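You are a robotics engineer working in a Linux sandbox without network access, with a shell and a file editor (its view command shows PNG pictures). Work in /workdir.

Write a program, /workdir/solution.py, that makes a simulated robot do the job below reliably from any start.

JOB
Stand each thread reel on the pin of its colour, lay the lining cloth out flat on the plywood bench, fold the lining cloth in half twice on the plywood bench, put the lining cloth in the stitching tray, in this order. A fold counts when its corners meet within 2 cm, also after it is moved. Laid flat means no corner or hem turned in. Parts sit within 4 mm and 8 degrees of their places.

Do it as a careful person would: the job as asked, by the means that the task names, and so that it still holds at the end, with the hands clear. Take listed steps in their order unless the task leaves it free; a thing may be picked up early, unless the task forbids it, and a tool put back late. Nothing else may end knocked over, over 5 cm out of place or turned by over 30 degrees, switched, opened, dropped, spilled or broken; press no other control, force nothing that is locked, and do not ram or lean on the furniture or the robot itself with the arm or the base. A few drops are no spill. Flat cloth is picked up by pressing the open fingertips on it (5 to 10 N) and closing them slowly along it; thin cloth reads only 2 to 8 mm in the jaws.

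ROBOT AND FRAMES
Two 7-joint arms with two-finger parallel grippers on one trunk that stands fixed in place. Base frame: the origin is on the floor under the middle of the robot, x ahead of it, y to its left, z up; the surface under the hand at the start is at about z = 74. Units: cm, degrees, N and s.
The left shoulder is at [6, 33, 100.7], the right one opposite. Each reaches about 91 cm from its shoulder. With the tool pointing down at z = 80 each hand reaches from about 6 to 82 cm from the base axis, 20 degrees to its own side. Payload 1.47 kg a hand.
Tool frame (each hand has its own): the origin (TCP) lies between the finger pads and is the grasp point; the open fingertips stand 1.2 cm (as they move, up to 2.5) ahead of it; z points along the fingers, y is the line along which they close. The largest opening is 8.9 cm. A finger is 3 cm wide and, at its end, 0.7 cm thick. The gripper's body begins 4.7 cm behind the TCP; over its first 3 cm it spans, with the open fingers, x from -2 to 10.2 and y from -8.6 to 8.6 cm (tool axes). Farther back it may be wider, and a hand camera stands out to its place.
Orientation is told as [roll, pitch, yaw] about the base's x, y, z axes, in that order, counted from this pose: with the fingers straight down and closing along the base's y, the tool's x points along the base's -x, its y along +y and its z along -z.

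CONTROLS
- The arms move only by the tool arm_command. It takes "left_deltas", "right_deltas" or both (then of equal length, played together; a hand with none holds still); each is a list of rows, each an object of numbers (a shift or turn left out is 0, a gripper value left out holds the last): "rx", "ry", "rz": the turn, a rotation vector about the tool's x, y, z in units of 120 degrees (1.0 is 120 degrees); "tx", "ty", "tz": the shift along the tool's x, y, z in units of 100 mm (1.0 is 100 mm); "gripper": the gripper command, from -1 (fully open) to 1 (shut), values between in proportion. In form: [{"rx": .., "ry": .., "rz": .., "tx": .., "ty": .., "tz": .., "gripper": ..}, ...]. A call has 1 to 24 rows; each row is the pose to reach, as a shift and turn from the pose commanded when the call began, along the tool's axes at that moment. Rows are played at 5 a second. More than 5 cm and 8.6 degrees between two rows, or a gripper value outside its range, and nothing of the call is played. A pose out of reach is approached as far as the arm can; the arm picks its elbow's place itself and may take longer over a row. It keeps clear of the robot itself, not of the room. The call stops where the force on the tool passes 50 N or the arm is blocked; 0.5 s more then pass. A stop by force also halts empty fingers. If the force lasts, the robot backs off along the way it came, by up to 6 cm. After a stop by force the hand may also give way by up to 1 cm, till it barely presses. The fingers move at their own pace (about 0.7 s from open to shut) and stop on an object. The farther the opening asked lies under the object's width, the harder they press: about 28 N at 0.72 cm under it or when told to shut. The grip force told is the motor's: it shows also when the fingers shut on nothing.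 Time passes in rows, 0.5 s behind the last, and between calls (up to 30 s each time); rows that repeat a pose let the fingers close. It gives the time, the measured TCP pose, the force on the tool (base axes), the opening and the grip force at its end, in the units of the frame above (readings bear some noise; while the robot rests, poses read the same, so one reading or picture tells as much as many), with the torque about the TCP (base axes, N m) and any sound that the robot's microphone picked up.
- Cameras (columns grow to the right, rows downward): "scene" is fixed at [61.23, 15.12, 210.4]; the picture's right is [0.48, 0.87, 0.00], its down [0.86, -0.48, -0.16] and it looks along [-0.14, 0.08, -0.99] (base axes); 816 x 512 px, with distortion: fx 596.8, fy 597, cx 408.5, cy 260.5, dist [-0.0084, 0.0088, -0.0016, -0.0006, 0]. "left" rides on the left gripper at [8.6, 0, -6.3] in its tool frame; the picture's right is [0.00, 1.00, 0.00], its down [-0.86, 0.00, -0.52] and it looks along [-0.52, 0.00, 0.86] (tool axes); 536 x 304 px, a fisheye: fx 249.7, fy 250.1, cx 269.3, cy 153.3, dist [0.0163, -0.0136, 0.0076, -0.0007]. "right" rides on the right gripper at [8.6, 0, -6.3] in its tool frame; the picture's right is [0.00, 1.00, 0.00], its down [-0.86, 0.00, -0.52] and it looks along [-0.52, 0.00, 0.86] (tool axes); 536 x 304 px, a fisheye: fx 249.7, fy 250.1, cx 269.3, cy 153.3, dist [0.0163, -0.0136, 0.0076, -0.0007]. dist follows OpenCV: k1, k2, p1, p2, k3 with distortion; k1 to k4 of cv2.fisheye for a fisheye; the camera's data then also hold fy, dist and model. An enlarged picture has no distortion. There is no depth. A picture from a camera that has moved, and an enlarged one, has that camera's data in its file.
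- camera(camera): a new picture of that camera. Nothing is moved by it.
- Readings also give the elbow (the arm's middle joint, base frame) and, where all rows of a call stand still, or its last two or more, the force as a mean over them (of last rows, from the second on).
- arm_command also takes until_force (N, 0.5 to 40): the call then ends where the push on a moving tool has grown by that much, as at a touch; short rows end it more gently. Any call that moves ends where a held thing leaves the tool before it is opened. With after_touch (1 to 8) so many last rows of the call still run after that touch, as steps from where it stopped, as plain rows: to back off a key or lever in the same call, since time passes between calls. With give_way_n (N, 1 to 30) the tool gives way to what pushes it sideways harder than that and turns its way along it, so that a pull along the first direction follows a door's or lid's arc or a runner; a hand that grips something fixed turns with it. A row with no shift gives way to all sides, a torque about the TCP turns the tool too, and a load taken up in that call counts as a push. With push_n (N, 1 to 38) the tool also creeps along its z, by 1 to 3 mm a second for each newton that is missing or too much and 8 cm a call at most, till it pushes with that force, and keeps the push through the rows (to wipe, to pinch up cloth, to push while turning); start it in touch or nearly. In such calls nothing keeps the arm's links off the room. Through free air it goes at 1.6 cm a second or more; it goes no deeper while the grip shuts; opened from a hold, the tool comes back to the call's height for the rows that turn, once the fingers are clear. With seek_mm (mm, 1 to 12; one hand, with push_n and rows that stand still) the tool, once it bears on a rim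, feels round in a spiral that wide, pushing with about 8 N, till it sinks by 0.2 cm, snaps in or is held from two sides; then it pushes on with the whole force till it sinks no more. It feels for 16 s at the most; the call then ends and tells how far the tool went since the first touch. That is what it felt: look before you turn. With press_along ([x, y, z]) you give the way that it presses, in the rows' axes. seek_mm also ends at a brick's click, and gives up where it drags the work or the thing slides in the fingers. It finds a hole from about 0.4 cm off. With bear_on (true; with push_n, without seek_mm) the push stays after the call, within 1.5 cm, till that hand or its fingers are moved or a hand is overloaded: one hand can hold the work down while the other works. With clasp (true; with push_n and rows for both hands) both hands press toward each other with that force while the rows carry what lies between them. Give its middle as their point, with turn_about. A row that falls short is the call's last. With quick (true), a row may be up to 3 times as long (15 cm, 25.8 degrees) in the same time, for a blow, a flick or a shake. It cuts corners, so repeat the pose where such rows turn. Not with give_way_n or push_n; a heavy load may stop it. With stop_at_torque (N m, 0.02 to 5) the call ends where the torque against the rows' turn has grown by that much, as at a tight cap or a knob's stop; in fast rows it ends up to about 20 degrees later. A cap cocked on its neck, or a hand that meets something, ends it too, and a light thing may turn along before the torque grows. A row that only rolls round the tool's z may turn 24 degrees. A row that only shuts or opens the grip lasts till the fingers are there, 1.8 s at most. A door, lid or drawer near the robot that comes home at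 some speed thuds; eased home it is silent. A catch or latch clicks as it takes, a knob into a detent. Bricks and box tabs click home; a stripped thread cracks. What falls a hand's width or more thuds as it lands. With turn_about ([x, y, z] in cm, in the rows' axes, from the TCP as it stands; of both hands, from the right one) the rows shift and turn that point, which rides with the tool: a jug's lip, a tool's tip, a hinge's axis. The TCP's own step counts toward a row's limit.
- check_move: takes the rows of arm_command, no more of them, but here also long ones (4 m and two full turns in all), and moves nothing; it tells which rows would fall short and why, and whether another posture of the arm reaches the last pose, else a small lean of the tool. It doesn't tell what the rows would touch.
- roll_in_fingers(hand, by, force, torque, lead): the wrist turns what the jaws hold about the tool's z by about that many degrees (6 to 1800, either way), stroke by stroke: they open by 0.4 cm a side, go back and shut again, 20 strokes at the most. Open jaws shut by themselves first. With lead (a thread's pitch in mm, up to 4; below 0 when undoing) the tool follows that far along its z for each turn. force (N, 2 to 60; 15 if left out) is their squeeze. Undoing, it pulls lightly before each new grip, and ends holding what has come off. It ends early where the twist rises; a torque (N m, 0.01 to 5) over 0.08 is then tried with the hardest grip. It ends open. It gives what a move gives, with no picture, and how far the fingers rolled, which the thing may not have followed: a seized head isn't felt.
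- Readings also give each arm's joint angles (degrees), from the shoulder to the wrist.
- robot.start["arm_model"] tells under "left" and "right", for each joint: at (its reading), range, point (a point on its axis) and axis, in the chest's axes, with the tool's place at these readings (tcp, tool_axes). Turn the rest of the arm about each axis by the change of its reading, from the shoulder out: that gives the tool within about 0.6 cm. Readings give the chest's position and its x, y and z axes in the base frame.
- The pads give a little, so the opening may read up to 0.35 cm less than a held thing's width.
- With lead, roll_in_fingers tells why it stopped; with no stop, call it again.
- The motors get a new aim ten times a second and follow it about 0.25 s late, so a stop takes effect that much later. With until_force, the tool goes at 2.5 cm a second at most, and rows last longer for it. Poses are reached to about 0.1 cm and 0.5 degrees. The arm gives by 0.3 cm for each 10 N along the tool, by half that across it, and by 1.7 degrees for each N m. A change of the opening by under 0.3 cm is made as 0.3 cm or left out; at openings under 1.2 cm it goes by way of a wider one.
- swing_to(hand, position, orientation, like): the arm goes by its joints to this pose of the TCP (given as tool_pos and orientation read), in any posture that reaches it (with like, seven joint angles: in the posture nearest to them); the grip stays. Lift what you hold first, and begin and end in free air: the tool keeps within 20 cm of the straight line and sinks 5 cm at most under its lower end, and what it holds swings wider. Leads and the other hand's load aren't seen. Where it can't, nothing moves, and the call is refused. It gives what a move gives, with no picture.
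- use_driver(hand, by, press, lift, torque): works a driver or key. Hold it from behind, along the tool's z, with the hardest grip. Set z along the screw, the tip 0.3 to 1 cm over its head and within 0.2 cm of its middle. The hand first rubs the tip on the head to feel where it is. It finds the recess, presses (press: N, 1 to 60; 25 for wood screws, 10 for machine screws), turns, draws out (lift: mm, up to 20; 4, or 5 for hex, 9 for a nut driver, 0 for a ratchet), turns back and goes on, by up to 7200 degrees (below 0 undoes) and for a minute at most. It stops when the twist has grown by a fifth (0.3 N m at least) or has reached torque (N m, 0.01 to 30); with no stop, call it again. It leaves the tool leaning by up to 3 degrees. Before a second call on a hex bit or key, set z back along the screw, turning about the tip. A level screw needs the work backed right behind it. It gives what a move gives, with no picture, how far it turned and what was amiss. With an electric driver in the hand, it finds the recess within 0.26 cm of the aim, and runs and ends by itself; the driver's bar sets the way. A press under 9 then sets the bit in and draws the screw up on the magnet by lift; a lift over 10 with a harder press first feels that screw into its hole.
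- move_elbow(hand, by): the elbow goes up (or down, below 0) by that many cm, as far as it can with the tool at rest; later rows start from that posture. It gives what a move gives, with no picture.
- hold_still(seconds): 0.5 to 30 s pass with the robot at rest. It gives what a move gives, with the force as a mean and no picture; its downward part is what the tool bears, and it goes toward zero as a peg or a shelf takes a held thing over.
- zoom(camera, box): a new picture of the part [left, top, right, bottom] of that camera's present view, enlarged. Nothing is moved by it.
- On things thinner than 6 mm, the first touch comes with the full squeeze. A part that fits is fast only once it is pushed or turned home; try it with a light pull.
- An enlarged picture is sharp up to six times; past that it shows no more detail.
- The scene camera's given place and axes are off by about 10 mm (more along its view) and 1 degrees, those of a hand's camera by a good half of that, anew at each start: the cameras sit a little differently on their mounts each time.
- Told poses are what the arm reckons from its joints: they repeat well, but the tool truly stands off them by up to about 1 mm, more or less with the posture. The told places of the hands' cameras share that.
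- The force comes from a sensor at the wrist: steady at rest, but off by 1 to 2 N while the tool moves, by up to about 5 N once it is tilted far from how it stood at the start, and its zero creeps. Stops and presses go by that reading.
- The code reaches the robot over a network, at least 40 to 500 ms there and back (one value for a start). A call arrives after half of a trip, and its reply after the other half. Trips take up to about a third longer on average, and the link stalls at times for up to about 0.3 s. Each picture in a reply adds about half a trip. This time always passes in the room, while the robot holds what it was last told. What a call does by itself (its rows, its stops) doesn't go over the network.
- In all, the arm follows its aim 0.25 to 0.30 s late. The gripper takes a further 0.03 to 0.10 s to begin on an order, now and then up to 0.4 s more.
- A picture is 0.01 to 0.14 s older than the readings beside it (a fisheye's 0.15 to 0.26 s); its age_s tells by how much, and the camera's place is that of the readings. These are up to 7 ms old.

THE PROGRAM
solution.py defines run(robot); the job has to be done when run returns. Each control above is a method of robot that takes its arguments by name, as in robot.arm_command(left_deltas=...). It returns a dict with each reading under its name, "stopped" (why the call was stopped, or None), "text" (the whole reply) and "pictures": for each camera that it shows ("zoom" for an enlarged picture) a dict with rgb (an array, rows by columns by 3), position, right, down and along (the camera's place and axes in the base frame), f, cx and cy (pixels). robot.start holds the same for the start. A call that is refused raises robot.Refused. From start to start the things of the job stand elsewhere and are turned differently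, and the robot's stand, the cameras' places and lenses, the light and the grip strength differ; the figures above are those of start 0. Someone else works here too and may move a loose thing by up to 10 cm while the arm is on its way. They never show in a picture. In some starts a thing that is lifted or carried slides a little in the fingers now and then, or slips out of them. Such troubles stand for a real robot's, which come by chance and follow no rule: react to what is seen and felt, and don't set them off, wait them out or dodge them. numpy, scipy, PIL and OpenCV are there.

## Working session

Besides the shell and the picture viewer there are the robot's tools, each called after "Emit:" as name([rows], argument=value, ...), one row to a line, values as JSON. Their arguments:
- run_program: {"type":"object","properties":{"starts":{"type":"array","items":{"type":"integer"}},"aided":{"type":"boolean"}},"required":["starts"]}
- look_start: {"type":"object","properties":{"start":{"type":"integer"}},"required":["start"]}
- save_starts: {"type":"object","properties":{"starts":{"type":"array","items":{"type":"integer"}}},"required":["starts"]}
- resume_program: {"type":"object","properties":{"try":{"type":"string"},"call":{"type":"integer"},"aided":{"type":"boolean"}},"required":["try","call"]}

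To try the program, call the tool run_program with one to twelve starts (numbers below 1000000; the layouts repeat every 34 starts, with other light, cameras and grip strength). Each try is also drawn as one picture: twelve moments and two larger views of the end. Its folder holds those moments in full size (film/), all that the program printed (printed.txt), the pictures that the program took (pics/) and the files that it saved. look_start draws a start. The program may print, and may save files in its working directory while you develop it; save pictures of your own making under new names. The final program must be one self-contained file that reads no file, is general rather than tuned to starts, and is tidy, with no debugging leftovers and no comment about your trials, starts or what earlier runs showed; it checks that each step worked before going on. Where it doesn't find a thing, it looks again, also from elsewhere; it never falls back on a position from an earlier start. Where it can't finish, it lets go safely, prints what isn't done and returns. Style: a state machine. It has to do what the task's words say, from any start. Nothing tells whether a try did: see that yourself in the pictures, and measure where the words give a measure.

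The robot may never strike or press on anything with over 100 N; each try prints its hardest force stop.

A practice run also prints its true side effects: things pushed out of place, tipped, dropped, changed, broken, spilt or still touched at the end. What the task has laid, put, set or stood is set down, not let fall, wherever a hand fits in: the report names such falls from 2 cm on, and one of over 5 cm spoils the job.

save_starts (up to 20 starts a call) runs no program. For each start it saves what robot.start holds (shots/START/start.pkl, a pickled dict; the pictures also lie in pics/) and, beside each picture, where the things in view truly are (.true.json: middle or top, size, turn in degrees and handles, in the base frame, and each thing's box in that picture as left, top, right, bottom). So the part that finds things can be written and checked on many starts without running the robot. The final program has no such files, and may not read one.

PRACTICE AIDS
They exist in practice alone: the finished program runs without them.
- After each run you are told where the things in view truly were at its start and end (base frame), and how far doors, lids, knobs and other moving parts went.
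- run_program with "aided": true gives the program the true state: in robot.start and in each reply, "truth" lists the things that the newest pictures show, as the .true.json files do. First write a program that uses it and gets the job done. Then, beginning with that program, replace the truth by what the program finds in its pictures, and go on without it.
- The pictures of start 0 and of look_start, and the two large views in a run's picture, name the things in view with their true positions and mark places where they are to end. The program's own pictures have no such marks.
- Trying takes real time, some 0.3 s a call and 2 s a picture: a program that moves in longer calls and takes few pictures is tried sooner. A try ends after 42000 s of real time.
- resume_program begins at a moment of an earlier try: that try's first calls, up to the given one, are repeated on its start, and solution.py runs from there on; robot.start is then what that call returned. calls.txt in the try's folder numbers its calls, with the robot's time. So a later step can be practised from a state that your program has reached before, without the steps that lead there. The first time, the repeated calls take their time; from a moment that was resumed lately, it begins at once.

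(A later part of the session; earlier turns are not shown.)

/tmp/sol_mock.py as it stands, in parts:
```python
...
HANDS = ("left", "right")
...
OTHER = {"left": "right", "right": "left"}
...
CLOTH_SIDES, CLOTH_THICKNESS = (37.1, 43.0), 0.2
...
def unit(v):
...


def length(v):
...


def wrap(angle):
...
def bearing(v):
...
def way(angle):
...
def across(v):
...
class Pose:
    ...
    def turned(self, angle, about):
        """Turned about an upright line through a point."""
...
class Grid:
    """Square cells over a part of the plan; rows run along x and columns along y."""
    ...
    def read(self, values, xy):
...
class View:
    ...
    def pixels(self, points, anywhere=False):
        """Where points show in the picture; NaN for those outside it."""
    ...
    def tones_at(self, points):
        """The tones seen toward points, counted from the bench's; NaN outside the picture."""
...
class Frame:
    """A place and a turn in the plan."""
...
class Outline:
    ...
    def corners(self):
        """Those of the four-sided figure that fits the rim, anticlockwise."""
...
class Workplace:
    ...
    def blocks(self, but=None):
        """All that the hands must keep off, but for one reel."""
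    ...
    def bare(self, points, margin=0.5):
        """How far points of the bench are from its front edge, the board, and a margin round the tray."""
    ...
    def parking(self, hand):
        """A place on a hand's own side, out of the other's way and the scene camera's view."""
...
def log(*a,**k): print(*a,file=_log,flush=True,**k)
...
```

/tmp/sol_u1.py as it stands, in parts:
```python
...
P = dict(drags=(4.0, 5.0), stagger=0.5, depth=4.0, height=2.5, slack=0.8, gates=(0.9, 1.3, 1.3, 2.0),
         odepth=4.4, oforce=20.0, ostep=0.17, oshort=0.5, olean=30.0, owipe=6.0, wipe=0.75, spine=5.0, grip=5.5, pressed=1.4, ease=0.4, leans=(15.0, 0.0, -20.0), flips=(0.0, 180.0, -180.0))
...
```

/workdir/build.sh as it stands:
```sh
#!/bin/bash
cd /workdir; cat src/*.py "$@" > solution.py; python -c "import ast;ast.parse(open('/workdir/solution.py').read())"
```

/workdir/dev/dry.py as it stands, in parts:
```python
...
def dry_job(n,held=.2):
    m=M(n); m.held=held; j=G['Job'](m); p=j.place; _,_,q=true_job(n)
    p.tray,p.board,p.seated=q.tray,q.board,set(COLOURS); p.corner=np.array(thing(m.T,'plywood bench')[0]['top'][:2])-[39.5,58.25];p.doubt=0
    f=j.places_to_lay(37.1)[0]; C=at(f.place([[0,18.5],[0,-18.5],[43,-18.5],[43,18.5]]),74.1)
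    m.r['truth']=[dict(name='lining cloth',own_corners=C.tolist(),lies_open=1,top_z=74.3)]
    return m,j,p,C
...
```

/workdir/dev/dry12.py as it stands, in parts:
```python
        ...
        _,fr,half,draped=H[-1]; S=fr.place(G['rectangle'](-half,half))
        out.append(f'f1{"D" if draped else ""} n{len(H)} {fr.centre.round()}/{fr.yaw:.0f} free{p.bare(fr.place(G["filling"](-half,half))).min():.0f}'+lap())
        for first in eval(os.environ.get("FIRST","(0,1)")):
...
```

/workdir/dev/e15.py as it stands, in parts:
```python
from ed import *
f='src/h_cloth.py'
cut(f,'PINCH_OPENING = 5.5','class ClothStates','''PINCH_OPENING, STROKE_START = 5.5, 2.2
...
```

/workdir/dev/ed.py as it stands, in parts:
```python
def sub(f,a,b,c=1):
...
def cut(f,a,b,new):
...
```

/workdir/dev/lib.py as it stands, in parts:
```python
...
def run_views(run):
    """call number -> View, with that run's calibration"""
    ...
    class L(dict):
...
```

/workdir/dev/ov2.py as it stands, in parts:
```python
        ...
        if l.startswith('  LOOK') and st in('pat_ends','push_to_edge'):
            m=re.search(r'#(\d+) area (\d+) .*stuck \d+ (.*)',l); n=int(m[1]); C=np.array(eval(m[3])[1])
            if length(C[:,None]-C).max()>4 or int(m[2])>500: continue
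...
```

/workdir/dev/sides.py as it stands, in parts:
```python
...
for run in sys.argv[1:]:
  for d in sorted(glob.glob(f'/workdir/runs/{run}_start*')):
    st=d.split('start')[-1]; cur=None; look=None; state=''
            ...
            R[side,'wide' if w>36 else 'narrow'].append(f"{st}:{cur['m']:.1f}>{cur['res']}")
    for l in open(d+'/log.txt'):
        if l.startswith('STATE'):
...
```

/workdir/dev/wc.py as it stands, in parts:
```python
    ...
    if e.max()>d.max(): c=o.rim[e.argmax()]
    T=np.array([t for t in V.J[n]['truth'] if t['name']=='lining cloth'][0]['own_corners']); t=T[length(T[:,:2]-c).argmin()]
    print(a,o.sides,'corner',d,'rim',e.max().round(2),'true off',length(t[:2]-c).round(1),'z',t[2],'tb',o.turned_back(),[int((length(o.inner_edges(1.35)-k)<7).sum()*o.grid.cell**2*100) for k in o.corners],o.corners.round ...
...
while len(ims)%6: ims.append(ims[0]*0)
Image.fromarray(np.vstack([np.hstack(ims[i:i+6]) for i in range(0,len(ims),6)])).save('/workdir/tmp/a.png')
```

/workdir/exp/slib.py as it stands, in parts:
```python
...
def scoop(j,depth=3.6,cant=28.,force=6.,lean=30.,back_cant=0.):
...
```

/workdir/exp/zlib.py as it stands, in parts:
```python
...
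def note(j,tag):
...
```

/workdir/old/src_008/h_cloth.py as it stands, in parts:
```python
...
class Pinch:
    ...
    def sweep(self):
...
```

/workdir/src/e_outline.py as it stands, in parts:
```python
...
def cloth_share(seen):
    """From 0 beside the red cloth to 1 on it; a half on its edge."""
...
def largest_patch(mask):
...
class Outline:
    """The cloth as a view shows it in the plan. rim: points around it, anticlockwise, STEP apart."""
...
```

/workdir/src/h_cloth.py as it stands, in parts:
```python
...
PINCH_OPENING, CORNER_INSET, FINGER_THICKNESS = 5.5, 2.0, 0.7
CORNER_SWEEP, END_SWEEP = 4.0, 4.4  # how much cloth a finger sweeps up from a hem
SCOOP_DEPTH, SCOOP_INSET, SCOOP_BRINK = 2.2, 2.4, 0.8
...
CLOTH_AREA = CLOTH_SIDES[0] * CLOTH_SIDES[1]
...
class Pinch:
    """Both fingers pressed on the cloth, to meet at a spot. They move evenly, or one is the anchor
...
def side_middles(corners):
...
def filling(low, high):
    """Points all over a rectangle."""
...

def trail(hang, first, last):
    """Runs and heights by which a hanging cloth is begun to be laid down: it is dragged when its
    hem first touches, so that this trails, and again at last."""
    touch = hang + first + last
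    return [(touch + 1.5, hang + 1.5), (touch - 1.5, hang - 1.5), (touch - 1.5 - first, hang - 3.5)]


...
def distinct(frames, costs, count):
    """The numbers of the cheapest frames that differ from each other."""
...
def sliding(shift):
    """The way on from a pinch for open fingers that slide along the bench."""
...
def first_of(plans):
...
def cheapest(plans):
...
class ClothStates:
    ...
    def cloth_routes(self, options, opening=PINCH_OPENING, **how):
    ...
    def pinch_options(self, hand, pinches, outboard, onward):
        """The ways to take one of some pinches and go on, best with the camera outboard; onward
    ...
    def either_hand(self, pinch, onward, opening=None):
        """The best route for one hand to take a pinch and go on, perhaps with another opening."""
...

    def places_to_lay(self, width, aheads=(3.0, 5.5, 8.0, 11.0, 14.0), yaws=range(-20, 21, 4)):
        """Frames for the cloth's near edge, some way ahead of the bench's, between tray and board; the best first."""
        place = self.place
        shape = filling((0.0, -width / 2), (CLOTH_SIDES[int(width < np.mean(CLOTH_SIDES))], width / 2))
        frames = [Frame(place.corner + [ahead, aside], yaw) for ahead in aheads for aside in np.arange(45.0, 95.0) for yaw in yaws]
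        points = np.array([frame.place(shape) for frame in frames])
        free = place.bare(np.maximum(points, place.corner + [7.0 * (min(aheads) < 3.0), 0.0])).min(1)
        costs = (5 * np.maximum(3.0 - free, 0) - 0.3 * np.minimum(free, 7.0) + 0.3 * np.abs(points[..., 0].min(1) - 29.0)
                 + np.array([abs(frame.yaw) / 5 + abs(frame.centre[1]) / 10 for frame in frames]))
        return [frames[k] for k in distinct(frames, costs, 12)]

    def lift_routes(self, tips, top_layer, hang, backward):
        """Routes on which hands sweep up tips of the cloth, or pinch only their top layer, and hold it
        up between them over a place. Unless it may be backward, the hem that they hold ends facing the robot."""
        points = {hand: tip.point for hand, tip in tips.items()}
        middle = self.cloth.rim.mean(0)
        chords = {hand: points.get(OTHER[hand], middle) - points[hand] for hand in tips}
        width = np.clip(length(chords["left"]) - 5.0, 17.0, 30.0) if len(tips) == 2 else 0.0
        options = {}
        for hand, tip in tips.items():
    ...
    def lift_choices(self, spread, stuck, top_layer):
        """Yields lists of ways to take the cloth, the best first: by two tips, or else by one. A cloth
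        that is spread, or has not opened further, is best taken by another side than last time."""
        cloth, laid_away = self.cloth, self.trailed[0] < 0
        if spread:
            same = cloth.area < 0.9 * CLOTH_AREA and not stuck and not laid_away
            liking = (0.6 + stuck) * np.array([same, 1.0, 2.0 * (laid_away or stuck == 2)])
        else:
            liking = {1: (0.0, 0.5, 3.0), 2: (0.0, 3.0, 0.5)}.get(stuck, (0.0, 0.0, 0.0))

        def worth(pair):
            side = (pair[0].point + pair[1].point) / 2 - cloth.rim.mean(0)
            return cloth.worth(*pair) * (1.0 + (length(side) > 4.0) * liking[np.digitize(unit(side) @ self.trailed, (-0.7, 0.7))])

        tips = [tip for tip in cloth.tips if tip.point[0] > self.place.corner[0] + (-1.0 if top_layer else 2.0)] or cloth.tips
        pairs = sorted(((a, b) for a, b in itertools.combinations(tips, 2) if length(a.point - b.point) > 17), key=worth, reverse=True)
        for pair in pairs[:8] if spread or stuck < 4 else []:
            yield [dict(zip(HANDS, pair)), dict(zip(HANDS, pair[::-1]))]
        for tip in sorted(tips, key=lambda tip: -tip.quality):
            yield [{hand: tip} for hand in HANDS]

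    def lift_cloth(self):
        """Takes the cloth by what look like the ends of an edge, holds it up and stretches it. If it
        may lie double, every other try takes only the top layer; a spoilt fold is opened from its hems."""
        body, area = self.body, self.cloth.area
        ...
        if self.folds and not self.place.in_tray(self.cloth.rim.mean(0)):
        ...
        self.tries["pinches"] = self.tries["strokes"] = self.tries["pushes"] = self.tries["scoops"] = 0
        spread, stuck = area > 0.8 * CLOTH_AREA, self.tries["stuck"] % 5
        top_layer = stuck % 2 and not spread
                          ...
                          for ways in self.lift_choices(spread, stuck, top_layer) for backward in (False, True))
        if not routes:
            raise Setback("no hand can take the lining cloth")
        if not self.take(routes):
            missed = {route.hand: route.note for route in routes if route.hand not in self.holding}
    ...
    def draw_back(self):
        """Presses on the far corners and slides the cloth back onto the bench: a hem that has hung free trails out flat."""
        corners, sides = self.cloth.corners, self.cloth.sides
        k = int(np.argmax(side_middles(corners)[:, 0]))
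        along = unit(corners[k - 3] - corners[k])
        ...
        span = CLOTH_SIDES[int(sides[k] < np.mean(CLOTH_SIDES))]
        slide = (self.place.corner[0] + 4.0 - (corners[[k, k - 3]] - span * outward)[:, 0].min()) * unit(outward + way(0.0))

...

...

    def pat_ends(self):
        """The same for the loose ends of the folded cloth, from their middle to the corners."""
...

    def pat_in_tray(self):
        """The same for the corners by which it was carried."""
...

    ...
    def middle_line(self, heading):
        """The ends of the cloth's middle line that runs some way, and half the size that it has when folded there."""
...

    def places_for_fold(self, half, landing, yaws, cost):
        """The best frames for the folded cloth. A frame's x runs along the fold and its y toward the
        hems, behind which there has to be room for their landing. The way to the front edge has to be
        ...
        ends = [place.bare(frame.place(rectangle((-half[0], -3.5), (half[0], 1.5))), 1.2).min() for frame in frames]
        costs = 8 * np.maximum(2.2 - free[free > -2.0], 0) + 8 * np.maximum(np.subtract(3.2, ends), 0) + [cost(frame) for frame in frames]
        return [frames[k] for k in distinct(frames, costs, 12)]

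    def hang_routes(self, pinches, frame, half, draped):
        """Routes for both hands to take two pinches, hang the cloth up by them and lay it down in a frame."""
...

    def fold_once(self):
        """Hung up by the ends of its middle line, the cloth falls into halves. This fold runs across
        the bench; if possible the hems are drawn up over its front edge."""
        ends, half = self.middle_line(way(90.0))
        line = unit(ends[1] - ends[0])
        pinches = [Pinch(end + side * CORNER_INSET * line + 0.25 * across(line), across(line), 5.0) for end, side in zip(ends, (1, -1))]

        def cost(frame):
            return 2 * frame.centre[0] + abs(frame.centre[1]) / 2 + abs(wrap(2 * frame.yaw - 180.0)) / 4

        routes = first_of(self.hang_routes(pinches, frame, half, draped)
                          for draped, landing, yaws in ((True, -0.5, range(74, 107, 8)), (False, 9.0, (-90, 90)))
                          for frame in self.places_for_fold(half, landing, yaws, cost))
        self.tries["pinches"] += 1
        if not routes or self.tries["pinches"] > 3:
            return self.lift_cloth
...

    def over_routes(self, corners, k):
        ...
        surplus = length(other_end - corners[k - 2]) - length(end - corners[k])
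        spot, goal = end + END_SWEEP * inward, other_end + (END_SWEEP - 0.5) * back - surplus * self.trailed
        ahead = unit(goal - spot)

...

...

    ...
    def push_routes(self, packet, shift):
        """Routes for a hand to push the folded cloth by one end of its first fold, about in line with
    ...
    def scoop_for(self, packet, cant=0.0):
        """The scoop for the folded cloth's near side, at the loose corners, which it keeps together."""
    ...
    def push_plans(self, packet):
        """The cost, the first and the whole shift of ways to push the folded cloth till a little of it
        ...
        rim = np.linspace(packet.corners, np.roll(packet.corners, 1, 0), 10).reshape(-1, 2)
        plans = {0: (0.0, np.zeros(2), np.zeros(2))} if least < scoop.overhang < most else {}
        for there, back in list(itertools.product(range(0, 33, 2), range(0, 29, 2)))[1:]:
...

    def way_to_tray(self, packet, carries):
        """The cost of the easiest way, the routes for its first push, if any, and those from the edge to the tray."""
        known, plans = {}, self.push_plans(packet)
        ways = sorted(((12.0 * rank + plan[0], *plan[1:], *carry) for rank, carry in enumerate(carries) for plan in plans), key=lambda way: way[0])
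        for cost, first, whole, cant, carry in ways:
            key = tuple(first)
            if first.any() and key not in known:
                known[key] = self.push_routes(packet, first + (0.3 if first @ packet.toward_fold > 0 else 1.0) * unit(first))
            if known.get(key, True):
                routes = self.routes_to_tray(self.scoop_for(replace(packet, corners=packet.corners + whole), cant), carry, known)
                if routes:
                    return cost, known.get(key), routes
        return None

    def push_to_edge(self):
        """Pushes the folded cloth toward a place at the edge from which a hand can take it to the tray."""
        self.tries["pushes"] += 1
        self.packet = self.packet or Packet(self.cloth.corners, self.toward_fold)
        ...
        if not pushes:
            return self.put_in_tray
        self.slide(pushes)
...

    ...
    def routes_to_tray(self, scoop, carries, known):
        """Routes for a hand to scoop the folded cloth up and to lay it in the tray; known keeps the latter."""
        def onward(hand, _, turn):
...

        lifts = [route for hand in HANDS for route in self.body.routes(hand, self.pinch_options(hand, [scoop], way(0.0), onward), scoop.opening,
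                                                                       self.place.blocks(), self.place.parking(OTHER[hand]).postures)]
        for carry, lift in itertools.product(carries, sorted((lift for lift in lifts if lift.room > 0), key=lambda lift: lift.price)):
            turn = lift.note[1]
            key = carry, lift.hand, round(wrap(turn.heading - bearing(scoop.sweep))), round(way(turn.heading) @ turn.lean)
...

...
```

```bash
cd /workdir/dev; cat > /tmp/e2.py <<'E'
from ed import *
f='src/h_cloth.py'
sub(f,"CORNER_SWEEP, END_SWEEP = 4.0, 4.4 ","CORNER_SWEEP, END_SWEEP = 4.0, 4.8 ")
sub(f,"other_end + (END_SWEEP - 0.5) * back","other_end + (END_SWEEP - 0.8) * back")
cut(f,'    def places_to_lay','    def lift_routes','''    def places_to_lay(self, width, aheads=(3.0, 5.5, 8.0, 11.0, 14.0), yaws=range(-20, 21, 4)):
        """Frames for the cloth's near edge, some way ahead of the bench's, between tray and board; the
        best first. A cloth that overhangs needs room to be drawn back."""
        place, drawn = self.place, max(3.0 - min(aheads), 0.0)
        frames = [Frame(place.corner + [ahead, aside], yaw) for ahead in aheads for aside in np.arange(45.0, 95.0) for yaw in yaws]
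        points = np.array([frame.place(shape) for shape in [spread_out(width, drawn)] for frame in frames])
        free = place.bare(np.maximum(points, place.corner + [7.0 * (drawn > 0), 0.0]), 1.2).min(1)
        costs = (5 * np.maximum(3.0 - free, 0) - 0.3 * np.minimum(free, 7.0) + 0.3 * np.abs(points[..., 0].min(1) - 29.0)
                 + np.array([abs(frame.yaw) / 5 + abs(frame.centre[1]) / 10 for frame in frames]))
        return [frames[k] for k in distinct(frames, costs, 12)]

''')
sub(f,'''        points = np.array([frame.place(shape) for shape in [spread_out(width, drawn)] for frame in frames])
''','''        shape = spread_out(width, drawn)
        points = np.array([frame.place(shape) for frame in frames])
''')
sub(f,'''def trail(hang''','''def spread_out(width, longer=0.0):
    """Points all over the flat cloth, from the middle of a side of some width."""
    return filling((0.0, -width / 2), (CLOTH_SIDES[int(width < np.mean(CLOTH_SIDES))] + longer, width / 2))


def trail(hang''')
sub(f,'''        that is spread, or has not opened further, is best taken by another side than last time."""
        cloth, laid_away = self.cloth, self.trailed[0] < 0
''','''        that is spread, or has not opened further, is best taken by another side than last time; in the
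        end not by a long one, if that doesn't fit between tray and board."""
        cloth, laid_away = self.cloth, self.trailed[0] < 0
        broadside = self.places_to_lay(CLOTH_SIDES[1], [3.0], (-4, 0, 4))[0].place(spread_out(CLOTH_SIDES[1]))
        cramped = cloth.area > 0.95 * CLOTH_AREA and self.place.bare(broadside).min() < 0.7
''')
sub(f,'''            return cloth.worth(*pair) * (1.0 +''','''            fit = 0.25 if cramped and length(pair[0].point - pair[1].point) > 39.0 else 1.0
            return fit * cloth.worth(*pair) * (1.0 +''')
sub(f,'''spread, stuck = area > 0.8 * CLOTH_AREA, self.tries["stuck"] % 5''','''spread, stuck = area > 0.8 * CLOTH_AREA and self.tries["stuck"] < 9, self.tries["stuck"] % 5''')
cut(f,'''        slide = (self.place.corner[0] + 4.0''','''        if not routes:
            return self.lift_cloth
        self.slide''','''        hanging = edge - (corners[[k, k - 3]] - span * outward)[:, 0].min()
        rim = self.cloth.rim[self.cloth.rim[:, 0] > edge + 5.0]
        slides = [(abs(veer) / 30 - room / 3, (hanging + room) * way(bearing(outward) / 2 + veer)) for room in (4, 3, 2) for veer in range(-20, 21, 10)]
        _, slide = min(slides, key=lambda option: option[0] + 2 * max(0.5 - self.place.bare(rim + option[1], 1.2).min(), 0.0))

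        def options(hand, corner, inward):
            fingers = [Pinch(corner + (inset + 1.5) * inward - inset * outward, sweep, 0.0, 7.0) for inset in (3.0, 6.0, 9.0) for sweep in (along, outward)]
            return first_of(found if self.cloth_routes({hand: (found := self.pinch_options(hand, fingers[i:i + 2], outward, sliding(slide)))}) else []
                            for i in (0, 2, 4))

''')
cut(f,'''        def options(hand, corner, inward)''','''        if not routes:
            return self.lift_cloth
        self.slide''','''        def both_hands(inset):
            spots = corners[[k - 3, k]] + (inset + 1.5) * np.array([-along, along]) - inset * outward
            return self.cloth_routes({hand: self.pinch_options(hand, [Pinch(spot, sweep, 0.0, 7.0) for sweep in (along, outward)], outward, sliding(slide))
                                      for hand, spot in zip(HANDS, spots)}, 0.0)

        routes = first_of(map(both_hands, (3.0, 5.5, 8.0))) or cheapest(
            self.either_hand(Pinch(side_middles(corners)[k] - inset * outward, along, 8.0), sliding(slide)) for inset in (3.0, 8.0))
''')
sub(f,'''        corners, sides = self.cloth.corners, self.cloth.sides
        k = int(np.argmax(side_middles(corners)[:, 0]))''','''        corners, sides, edge = self.cloth.corners, self.cloth.sides, self.place.corner[0]
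        k = int(np.argmax(side_middles(corners)[:, 0]))''')
# first fold
sub(f,'''"""The best frames for the folded cloth.''','''"""The best frames for the folded cloth, with their costs.''')
sub(f,'''def places_for_fold(self, half, landing, yaws, cost):''','''def places_for_fold(self, half, landing, yaws):''')
sub(f,'''        costs = 8 * np.maximum(2.2 - free[free > -2.0], 0) + 8 * np.maximum(np.subtract(3.2, ends), 0) + [cost(frame) for frame in frames]
        return [frames[k] for k in distinct(frames, costs, 12)]''','''        costs = (8 * np.maximum(2.2 - free[free > -2.0], 0) + 8 * np.maximum(np.subtract(3.2, ends), 0)
                 + [2 * frame.centre[0] + abs(frame.centre[1]) / 2 + abs(wrap(2 * frame.yaw - 180.0)) / 4 for frame in frames])
        return [(costs[k], frames[k]) for k in distinct(frames, costs, 12)]''')
cut(f,'''    def fold_once''','''        self.tries["pinches"] += 1
        if not routes or''','''    def fold_once(self):
        """Hung up by the ends of a middle line, the cloth falls into halves. This fold is laid across the
        bench, and the hems are drawn up over its front edge if possible. Short of room, the cloth is turned."""
        ways = []
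        for heading, more in ((90.0, 0.0), (0.0, 14.0)):
            ends, half = self.middle_line(way(heading))
            line = unit(ends[1] - ends[0])
            pinches = [Pinch(end + side * CORNER_INSET * line + 0.25 * across(line), across(line), 5.0) for end, side in zip(ends, (1, -1))]
            ways += [(cost + more + 200.0 * (not draped), pinches, frame, half, draped)
                     for draped, landing, yaws in ((True, -0.5, range(74, 107, 8)), (False, 9.0, (-90, 90)))
                     for cost, frame in self.places_for_fold(half, landing, yaws)]
        routes = first_of(self.hang_routes(*how) for _, *how in sorted(ways, key=lambda way: way[0]))
''')
# push
sub(f,"plans = {0: (0.0, np.zeros(2), np.zeros(2))}","plans = {0: (-25.0, np.zeros(2), np.zeros(2))}")
cut(f,'''    def way_to_tray''','''    def push_to_edge''','''    def way_to_tray(self, packet, carries):
        """The cost of the easiest way, the routes for its first push, if any, and those from the edge
        to the tray. It is best if the push may fall short."""
        known, plans = {}, self.push_plans(packet)
        ways = sorted(((12.0 * rank + plan[0] + more, *plan[1:], short, *carry) for rank, carry in enumerate(carries) for plan in plans
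                       for short, more in ((2.0, 0.0), (0.0, 20.0))), key=lambda way: way[0])
        for cost, first, whole, short, cant, carry in ways:
            key = tuple(first)
            if first.any() and key not in known:
                known[key] = self.push_routes(packet, first + (0.3 if first @ packet.toward_fold > 0 else 1.0) * unit(first))
            early, there = (self.scoop_for(replace(packet, corners=packet.corners + whole - [0.0, less * np.sign(whole[1])]), cant) for less in (short, 0.0))
            routes = known.get(key, True) and self.routes_to_tray(early, carry, known) and self.routes_to_tray(there, carry, known)
            if routes:
                return cost, known.get(key), routes
        return None

''')
sub(f,'''to lay it in the tray; known keeps the latter."""''','''to lay it in the tray; known keeps them."""''')
cut(f,'''        lifts = [route for hand in HANDS for route in self.body.routes(hand, self.pinch_options(hand, [scoop]''','''            turn = lift.note[1]''','''        where = round(scoop.spot[1] / 2), round(scoop.overhang, 2), scoop.cant
        if where not in known:
            lifts = [route for hand in HANDS for route in self.body.routes(hand, self.pinch_options(hand, [scoop], way(0.0), onward), scoop.opening,
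                                                                           self.place.blocks(), self.place.parking(OTHER[hand]).postures)]
            known[where] = sorted((lift for lift in lifts if lift.room > 0), key=lambda lift: lift.price)
        for carry, lift in itertools.product(carries, known[where]):
''')
sub(f,"where = round(scoop.spot[1] / 2), round(scoop.overhang, 2), scoop.cant","where = round(scoop.spot[1]), round(scoop.overhang, 2), scoop.cant")
sub('dev/dry.py','[39.5,58.25]','[40,58.25]')
sub('dev/dry12.py','''out.append(f'f1{"D" if draped else ""}''','''out.append(f'f1{"T" if abs(_[0].sweep[1])>.7 else ""}{"D" if draped else ""}''')
E
PYTHONPATH=. python /tmp/e2.py; cd ..; ./build.sh exp/dbg.py; cp solution.py /tmp/sol_mock.py; cd dev; export SOL=/tmp/sol_mock.py FIRST="(0,)"
nohup nice python dry12.py $(seq 0 33) > /tmp/m1 2>&1 &
WIDE=1 nohup nice python dry12.py $(seq 0 33) > /tmp/m2 2>&1 &
grep -A9 "LOOK #389" ../runs/110_start14/log.txt | cut -c1-150 | tail -5
cat > lc.py <<'E'
"""loose corner of packets"""
from lib import *
from PIL import Image
S=220; ims=[]
for run in sys.argv[1:]:
  for d in sorted(glob.glob(f'/workdir/runs/{run}_start*')):
    V=None; st=''
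    for l in open(d+'/log.txt'):
        if l.startswith('STATE') and 'look_at' not in l: st=l.split()[1]
        if l.startswith('  LOOK') and st in('pat_ends','pat_in_tray'):
            m=re.search(r'#(\d+) area (\d+) .*stuck \d+ (.*)',l); n=int(m[1]); T=np.array(eval(m[3])[1])
            if int(m[2])>460: continue
            if V is None:
                V=run_views(d.split('/')[-1])
                for c,(e,w) in V.cal['cams'].items(): V.cams[c].wood=np.array(w,np.float32)
            v=V[n]; c=T[:,:2].mean(0); z=74.2+.5*(st=='pat_in_tray')
            g=Grid(c-7,c+7,14/S); px=np.nan_to_num(v.pixels(g.points(z)),nan=-5).astype(np.float32)
            im=cv2.remap(v.rgb,px,None,cv2.INTER_CUBIC)[:S,:S].copy()
            for p,col in zip(T[np.argsort(T[:,2])],((0,0,0),(0,0,255),(0,255,0),(255,255,255))): cv2.circle(im,tuple(((np.array(p[:2])-g.low)/g.cell).astype(int)[::-1].tolist()),2,col,1)
            im=np.ascontiguousarray(im[::-1,::-1]); cv2.putText(im,f"{d.split('start')[-1]}#{n} {st[4]} S{length(T[:,None]-T).max():.1f}/{length(T[:,None,:2]-T[:,:2]).max():.1f}",(5,15),0,.5,(0,255,255),1); ims.append(im)
while len(ims)%7: ims.append(ims[0]*0)
Image.fromarray(np.vstack([np.hstack(ims[i:i+7]) for i in range(0,len(ims),7)])).save('/workdir/tmp/a.png')
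E
python lc.py 104 110
```

```text
  #392 [902.4s real 1823 cpu 34] arm_c {'until_force': 15.0} L [56.17 15.5  77.39] h0 l[-0.  0.] w7.99 F[ 0.2 -0.6  0.1] T[ 0.07 -0.03 -0.  ]
      C 22.8,36.9,72.4 59.0,37.3,74.1 59.1,-6.0,74.1 22.7,-2.9,72.9 0.95 75.1
  #393 [903.8s real 1824 cpu 34] arm_c  L [56.21 15.44 75.64] h-0 l[ 0. -0.] w8.03 F[-0.6 -0.1  3.3] T[ 0.04 -0.04  0.  ]
      C 22.7,36.9,72.4 59.0,37.3,74.1 59.1,-6.0,74.1 22.7,-2.9,72.9 0.95 75.1
  #394 [905.4s real 1828 cpu 34] arm_c  L [56.34 15.38 75.57] h-0 l[ 0. -0.] w8.03 F[ 0.7 -1.7  6.5] T[ 0.09 -0.06  0.01]
```

View /workdir/tmp/a.png

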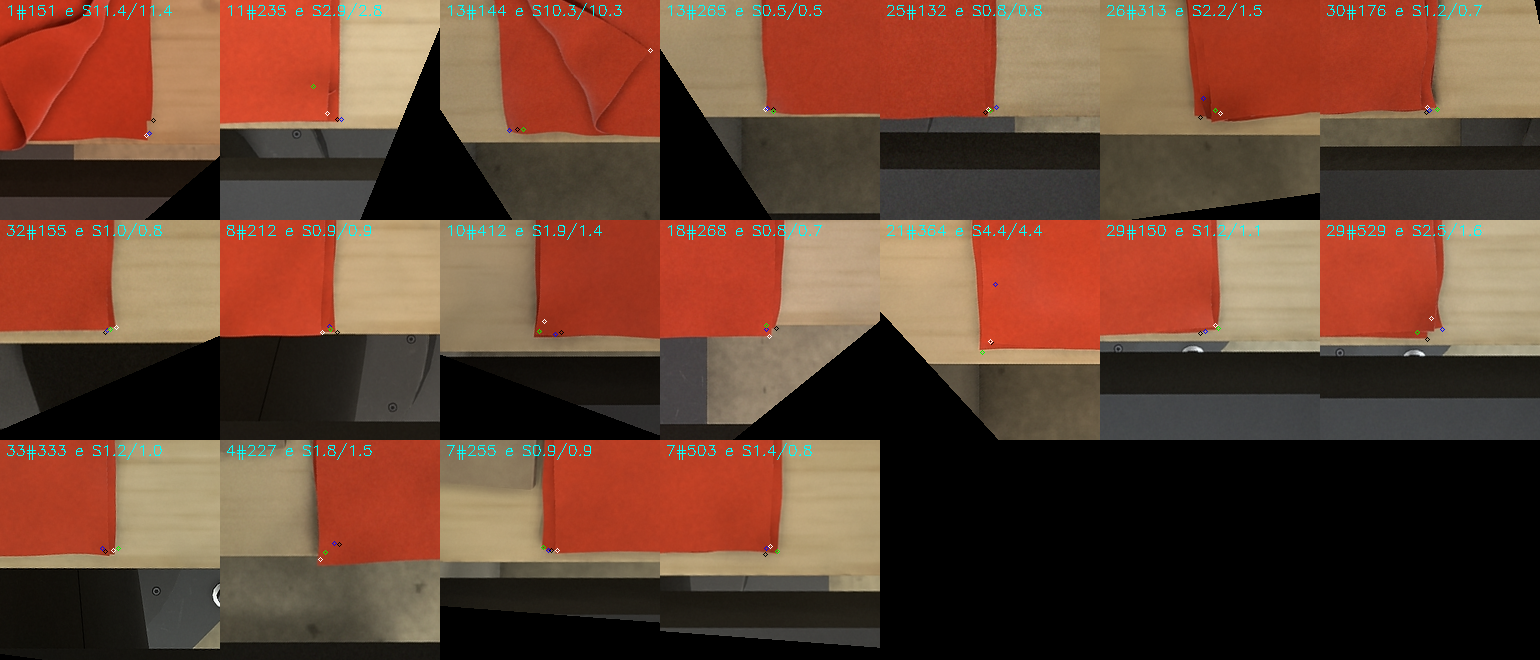

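```bash
cd /workdir/dev; cat > hc2.py <<'E'
"""hem corners of strips"""
from lib import *
from PIL import Image
S=170; R=[]
for run in sys.argv[1:]:
  for d in sorted(glob.glob(f'/workdir/runs/{run}_start*')):
    V=None; st=''
    for l in open(d+'/log.txt'):
        if l.startswith('STATE') and 'look_at' not in l: st=l.split()[1]
        if l.startswith('  LOOK') and st in('pat_ends','fold_once'):
            m=re.search(r'#(\d+) area (\d+) .*stuck \d+ (.*)',l); n=int(m[1]); T=np.array(eval(m[3])[1])
            if not 760<int(m[2])<860: continue
            if V is None:
                V=run_views(d.split('/')[-1])
                for c,(e,w) in V.cal['cams'].items(): V.cams[c].wood=np.array(w,np.float32)
            v=V[n]; g=Grid((15,-70),(105,70),.5); P=g.points(74.2); P=P[largest_patch(cloth_share(v.tones_at(P))>.5)][:,:2]
            o=Outline(v,P.min(0)-4,P.max(0)+4)
            for c in o.corners:
                t=T[np.argsort(length(T[:,:2]-c))[:2]]
                if length(t[0,:2]-c)>6: continue
                X=o.grid.points(0)[...,:2]; near=(length(X-c)<5)&(o.depth>1.0)
                sc=[(o.creases[near]>th).sum() for th in(.012,.02,.03)]
                cc=c+2.5*unit(o.corners.mean(0)-c); g=Grid(cc-5,cc+5,10/S); px=np.nan_to_num(v.pixels(g.points(74.2)),nan=-5).astype(np.float32)
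                im=cv2.remap(v.rgb,px,None,cv2.INTER_CUBIC)[:S,:S].copy()
                for p,col in zip(t[np.argsort(t[:,2])],((0,0,0),(255,255,255))): cv2.circle(im,tuple(((np.array(p[:2])-g.low)/g.cell).astype(int)[::-1].tolist()),2,col,1)
                im=np.ascontiguousarray(im[::-1,::-1]); s=length(t[0,:2]-t[1,:2]); cv2.putText(im,f"{d.split('start')[-1]}#{n} {s:.1f}",(5,15),0,.45,(0,255,255),1); cv2.putText(im,' '.join(map(str,sc)),(5,S-6),0,.45,(0,255,255),1)
                R.append((s,sc,im))
R.sort(key=lambda r:-r[0]); ims=[r[2] for r in R[:18]]+[r[2] for r in sorted(R[18:],key=lambda r:-r[1][1])[:9]]
print(len(R))
Image.fromarray(np.vstack([np.hstack(ims[i:i+9]) for i in range(0,len(ims),9)])).save('/workdir/tmp/a.png')
E
python hc2.py 089 104 110; cut -c1-250 /tmp/m1 /tmp/m2
```

```text
0 | 20 | patrlll(1s) | f1D n7 [33. 37.]/98 free0(3s) | f2 -14 l l7 room1.7 L31 s5 | p[-2.  4.]o8 | D23 l l16 room1.3 y56 (0, 45, 0) L20 s3 r1.1(9s)
0 | 20 | patrll(1s) | Setback('NOFOLD')Traceback (most recent call last):
  File "/workdir/dev/hc2.py", line 14, in <module>
    V=run_views(d.split('/')[-1])
  File "/workdir/dev/lib.py", line 10, in run_views
    cams={c:Camera(c,loadpic(f'{D}/pics/000_{c}.png')) for c in('scene','left','right')}
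                     ~~~~~~~^^^^^^^^^^^^^^^^^^^^^^^^^
  File "/workdir/dev/common.py", line 25, in loadpic
    p=json.load(open(f[:-4]+'.json')); p['rgb']=cv2.imread(f)[...,::-1].copy()
                ~~~~^^^^^^^^^^^^^^^^
FileNotFoundError: [Errno 2] No such file or directory: '/workdir/runs/089_start1/pics/000_scene.json'
```

View /workdir/tmp/a.png

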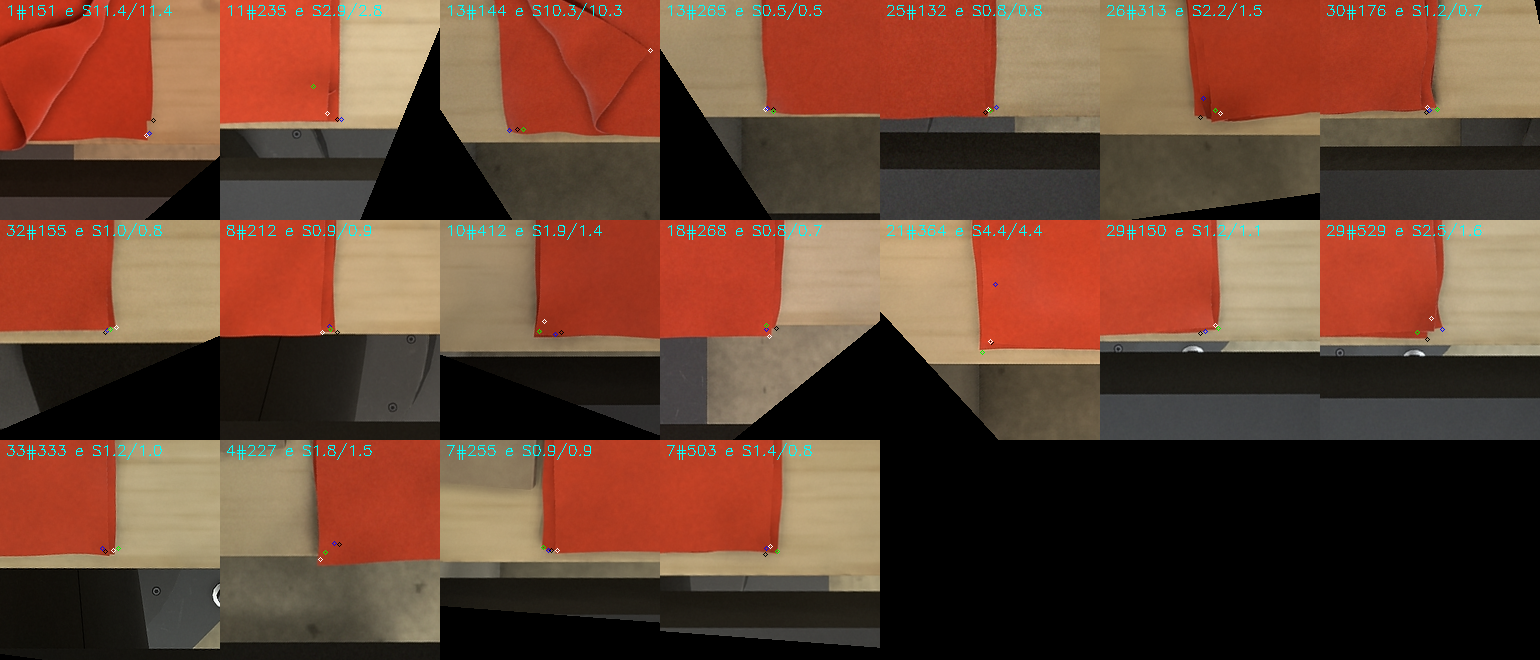

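```bash
cd /workdir/dev; python hc2.py 104 110; cut -c1-250 /tmp/m1 /tmp/m2
```

```text
76
0 | 20 | patrlll(1s) | f1D n7 [33. 37.]/98 free0(3s) | f2 -14 l l7 room1.7 L31 s5 | p[-2.  4.]o8 | D23 l l16 room1.3 y56 (0, 45, 0) L20 s3 r1.1(9s)
1 | 20 | patlrll(3s) | f1D n1 [32.  9.]/90 free2(1s) | f2 14 r l7 room0.9 L31 s5 | p[-3. 12.]o8 | D23 r l0 room0.9 y5 (0, 45, 0) L0 s3 r1.1(3s)
2 | 24 | patlrll(2s) | f1D n1 [37.  2.]/90 free2(1s) | f2 14 r l0 room1.9 L30 s5 | p[-3. 12.]o8 | D30 r l0 room2.2 y-2 (0, 45, 0) L0 s0 r1.6(3s)
0 | 20 | patrll(1s) | Setback('NOFOLD')
1 | 20 | patlrll(3s) | f1D n1 [31.  8.]/90 free2(1s) | f2 -17 l l16 room1.5 L34 s5 | p[ -3. -20.]o8 | D23 r l0 room0.7 y8 (0, 45, 0) L15 s3 r0.8(7s)
2 | 24 | patlr(1s) | f1D n1 [36.  3.]/90 free2(1s) | f2 17 r l7 room1.2 L31 s5 | p[-3. 14.]o8 | D30 r l0 room2.2 y-2 (0, 45, 0) L15 s3 r0.7(3s)
```

View /workdir/tmp/a.png

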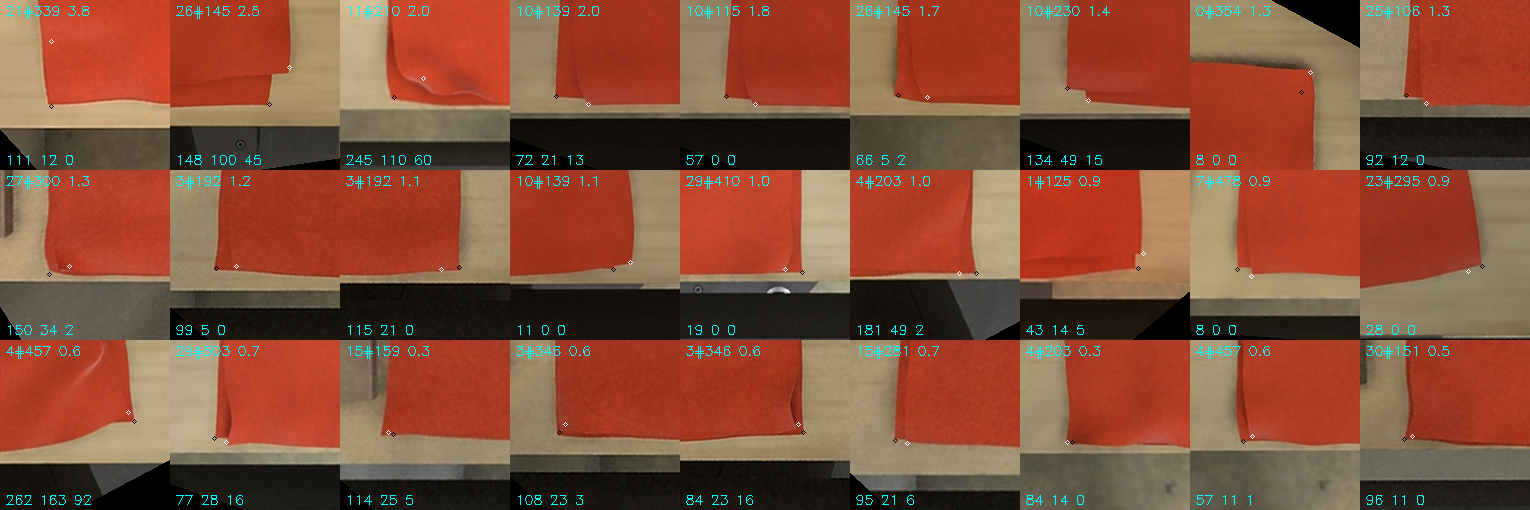

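```bash
cd /workdir/dev; cat > pc2.py <<'E'
from lib import *
from PIL import Image
R=[]; S=170
for run in sys.argv[1:]:
  for d in sorted(glob.glob(f'/workdir/runs/{run}_start*')):
    V=None; st=''; L=open(d+'/log.txt').read().split('\n')
    for i,l in enumerate(L):
        if l.startswith('STATE') and 'look_at' not in l: st=l.split()[1]
        if l.startswith('  MISFIT') and st in('pat_ends','push_to_edge','put_in_tray','pat_in_tray') and float(l.split()[3])<2.2:
            n=int(re.search(r'#(\d+)',L[i-1])[1])
            if V is None:
                V=run_views(d.split('/')[-1]); last=None
                for c,(e,w) in V.cal['cams'].items(): V.cams[c].wood=np.array(w,np.float32)
            T=np.array([t for t in V.J[n]['truth'] if t['name']=='lining cloth'][0]['own_corners'])
            if last is not None and np.abs(T-last).max()<.3: continue
            last=T
            v=V[n]; g=Grid((15,-70),(105,70),.5); P=g.points(74.2); P=P[largest_patch(cloth_share(v.tones_at(P))>.5)][:,:2]
            o=Outline(v,P.min(0)-4,P.max(0)+4,T[:,2].min()+.2); c=o.corners[length(o.corners-T[:,:2].mean(0)).argmin()]
            X=o.grid.points(0)[...,:2]; sc=[(o.creases[(length(X-c)<5)&(o.depth>dd)]>.03).sum() for dd in(1,1.4,1.8)]
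            s=length(T[:,None]-T).max(); s2=length(T[:,None,:2]-T[:,:2]).max()
            cc=c+2.5*unit(o.corners.mean(0)-c); g=Grid(cc-5,cc+5,10/S); px=np.nan_to_num(v.pixels(g.points(T[:,2].min()+.2)),nan=-5).astype(np.float32)
            im=cv2.remap(v.rgb,px,None,cv2.INTER_CUBIC)[:S,:S].copy()
            for p,col in zip(T[np.argsort(T[:,2])],((0,0,0),(0,0,255),(0,255,0),(255,255,255))): cv2.circle(im,tuple(((np.array(p[:2])-g.low)/g.cell).astype(int)[::-1].tolist()),2,col,1)
            im=np.ascontiguousarray(im[::-1,::-1]); cv2.putText(im,f"{d.split('start')[-1]}#{n} {st[:3]+st[-1]} {s:.1f}/{s2:.1f}",(2,15),0,.42,(0,255,255),1); cv2.putText(im,' '.join(map(str,sc))+f' m{l.split()[3]}',(5,S-6),0,.45,(0,255,255),1)
            R.append((s,im))
R.sort(key=lambda r:-r[0]); ims=[r[1] for r in R]
while len(ims)%9: ims.append(ims[0]*0)
Image.fromarray(np.vstack([np.hstack(ims[i:i+9]) for i in range(0,len(ims),9)])).save('/workdir/tmp/a.png')
E
python pc2.py 104 110; cut -c1-250 /tmp/m1 /tmp/m2
```

```text
0 | 20 | patrlll(1s) | f1D n7 [33. 37.]/98 free0(3s) | f2 -14 l l7 room1.7 L31 s5 | p[-2.  4.]o8 | D23 l l16 room1.3 y56 (0, 45, 0) L20 s3 r1.1(9s)
1 | 20 | patlrll(3s) | f1D n1 [32.  9.]/90 free2(1s) | f2 14 r l7 room0.9 L31 s5 | p[-3. 12.]o8 | D23 r l0 room0.9 y5 (0, 45, 0) L0 s3 r1.1(3s)
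2 | 24 | patlrll(2s) | f1D n1 [37.  2.]/90 free2(1s) | f2 14 r l0 room1.9 L30 s5 | p[-3. 12.]o8 | D30 r l0 room2.2 y-2 (0, 45, 0) L0 s0 r1.6(3s)
3 | 20 | patlrrl(2s) | f1D n1 [32.  8.]/90 free2(1s) | f2 -14 l l7 room0.9 L31 s5 | p[ -3. -16.]o8 | D23 r l7 room1.0 y8 (0, 45, 0) L7 s0 r1.2(6s)
4 | 24 | patlrll(2s) | f1D n1 [36. 18.]/90 free1(2s) | f2 14 l l7 room2.2 L31 s5 | p[-2.  8.]o8 | D30 r l0 room1.5 y11 (0, 45, 0) L15 s3 r0.8(3s)
0 | 20 | patrll(1s) | Setback('NOFOLD')
1 | 20 | patlrll(3s) | f1D n1 [31.  8.]/90 free2(1s) | f2 -17 l l16 room1.5 L34 s5 | p[ -3. -20.]o8 | D23 r l0 room0.7 y8 (0, 45, 0) L15 s3 r0.8(7s)
2 | 24 | patlr(1s) | f1D n1 [36.  3.]/90 free2(1s) | f2 17 r l7 room1.2 L31 s5 | p[-3. 14.]o8 | D30 r l0 room2.2 y-2 (0, 45, 0) L15 s3 r0.7(3s)
3 | 20 | patlrll(3s) | f1D n1 [31. 10.]/90 free2(1s) | f2 -17 l l16 room1.3 L34 s5 | p[ -3. -22.]o0 | D23 r l0 room0.7 y7 (0, 45, 0) L0 s0 r0.7(7s)
4 | 24 | patlll(1s) | f1D n1 [37. 10.]/82 free0(1s) | f2 17 l l0 room2.4 L30 s5 | p[-2. 18.]o8 | D30 r l7 room1.6 y11 (0, 45, 0) L16 s3 r2.4(3s)
```

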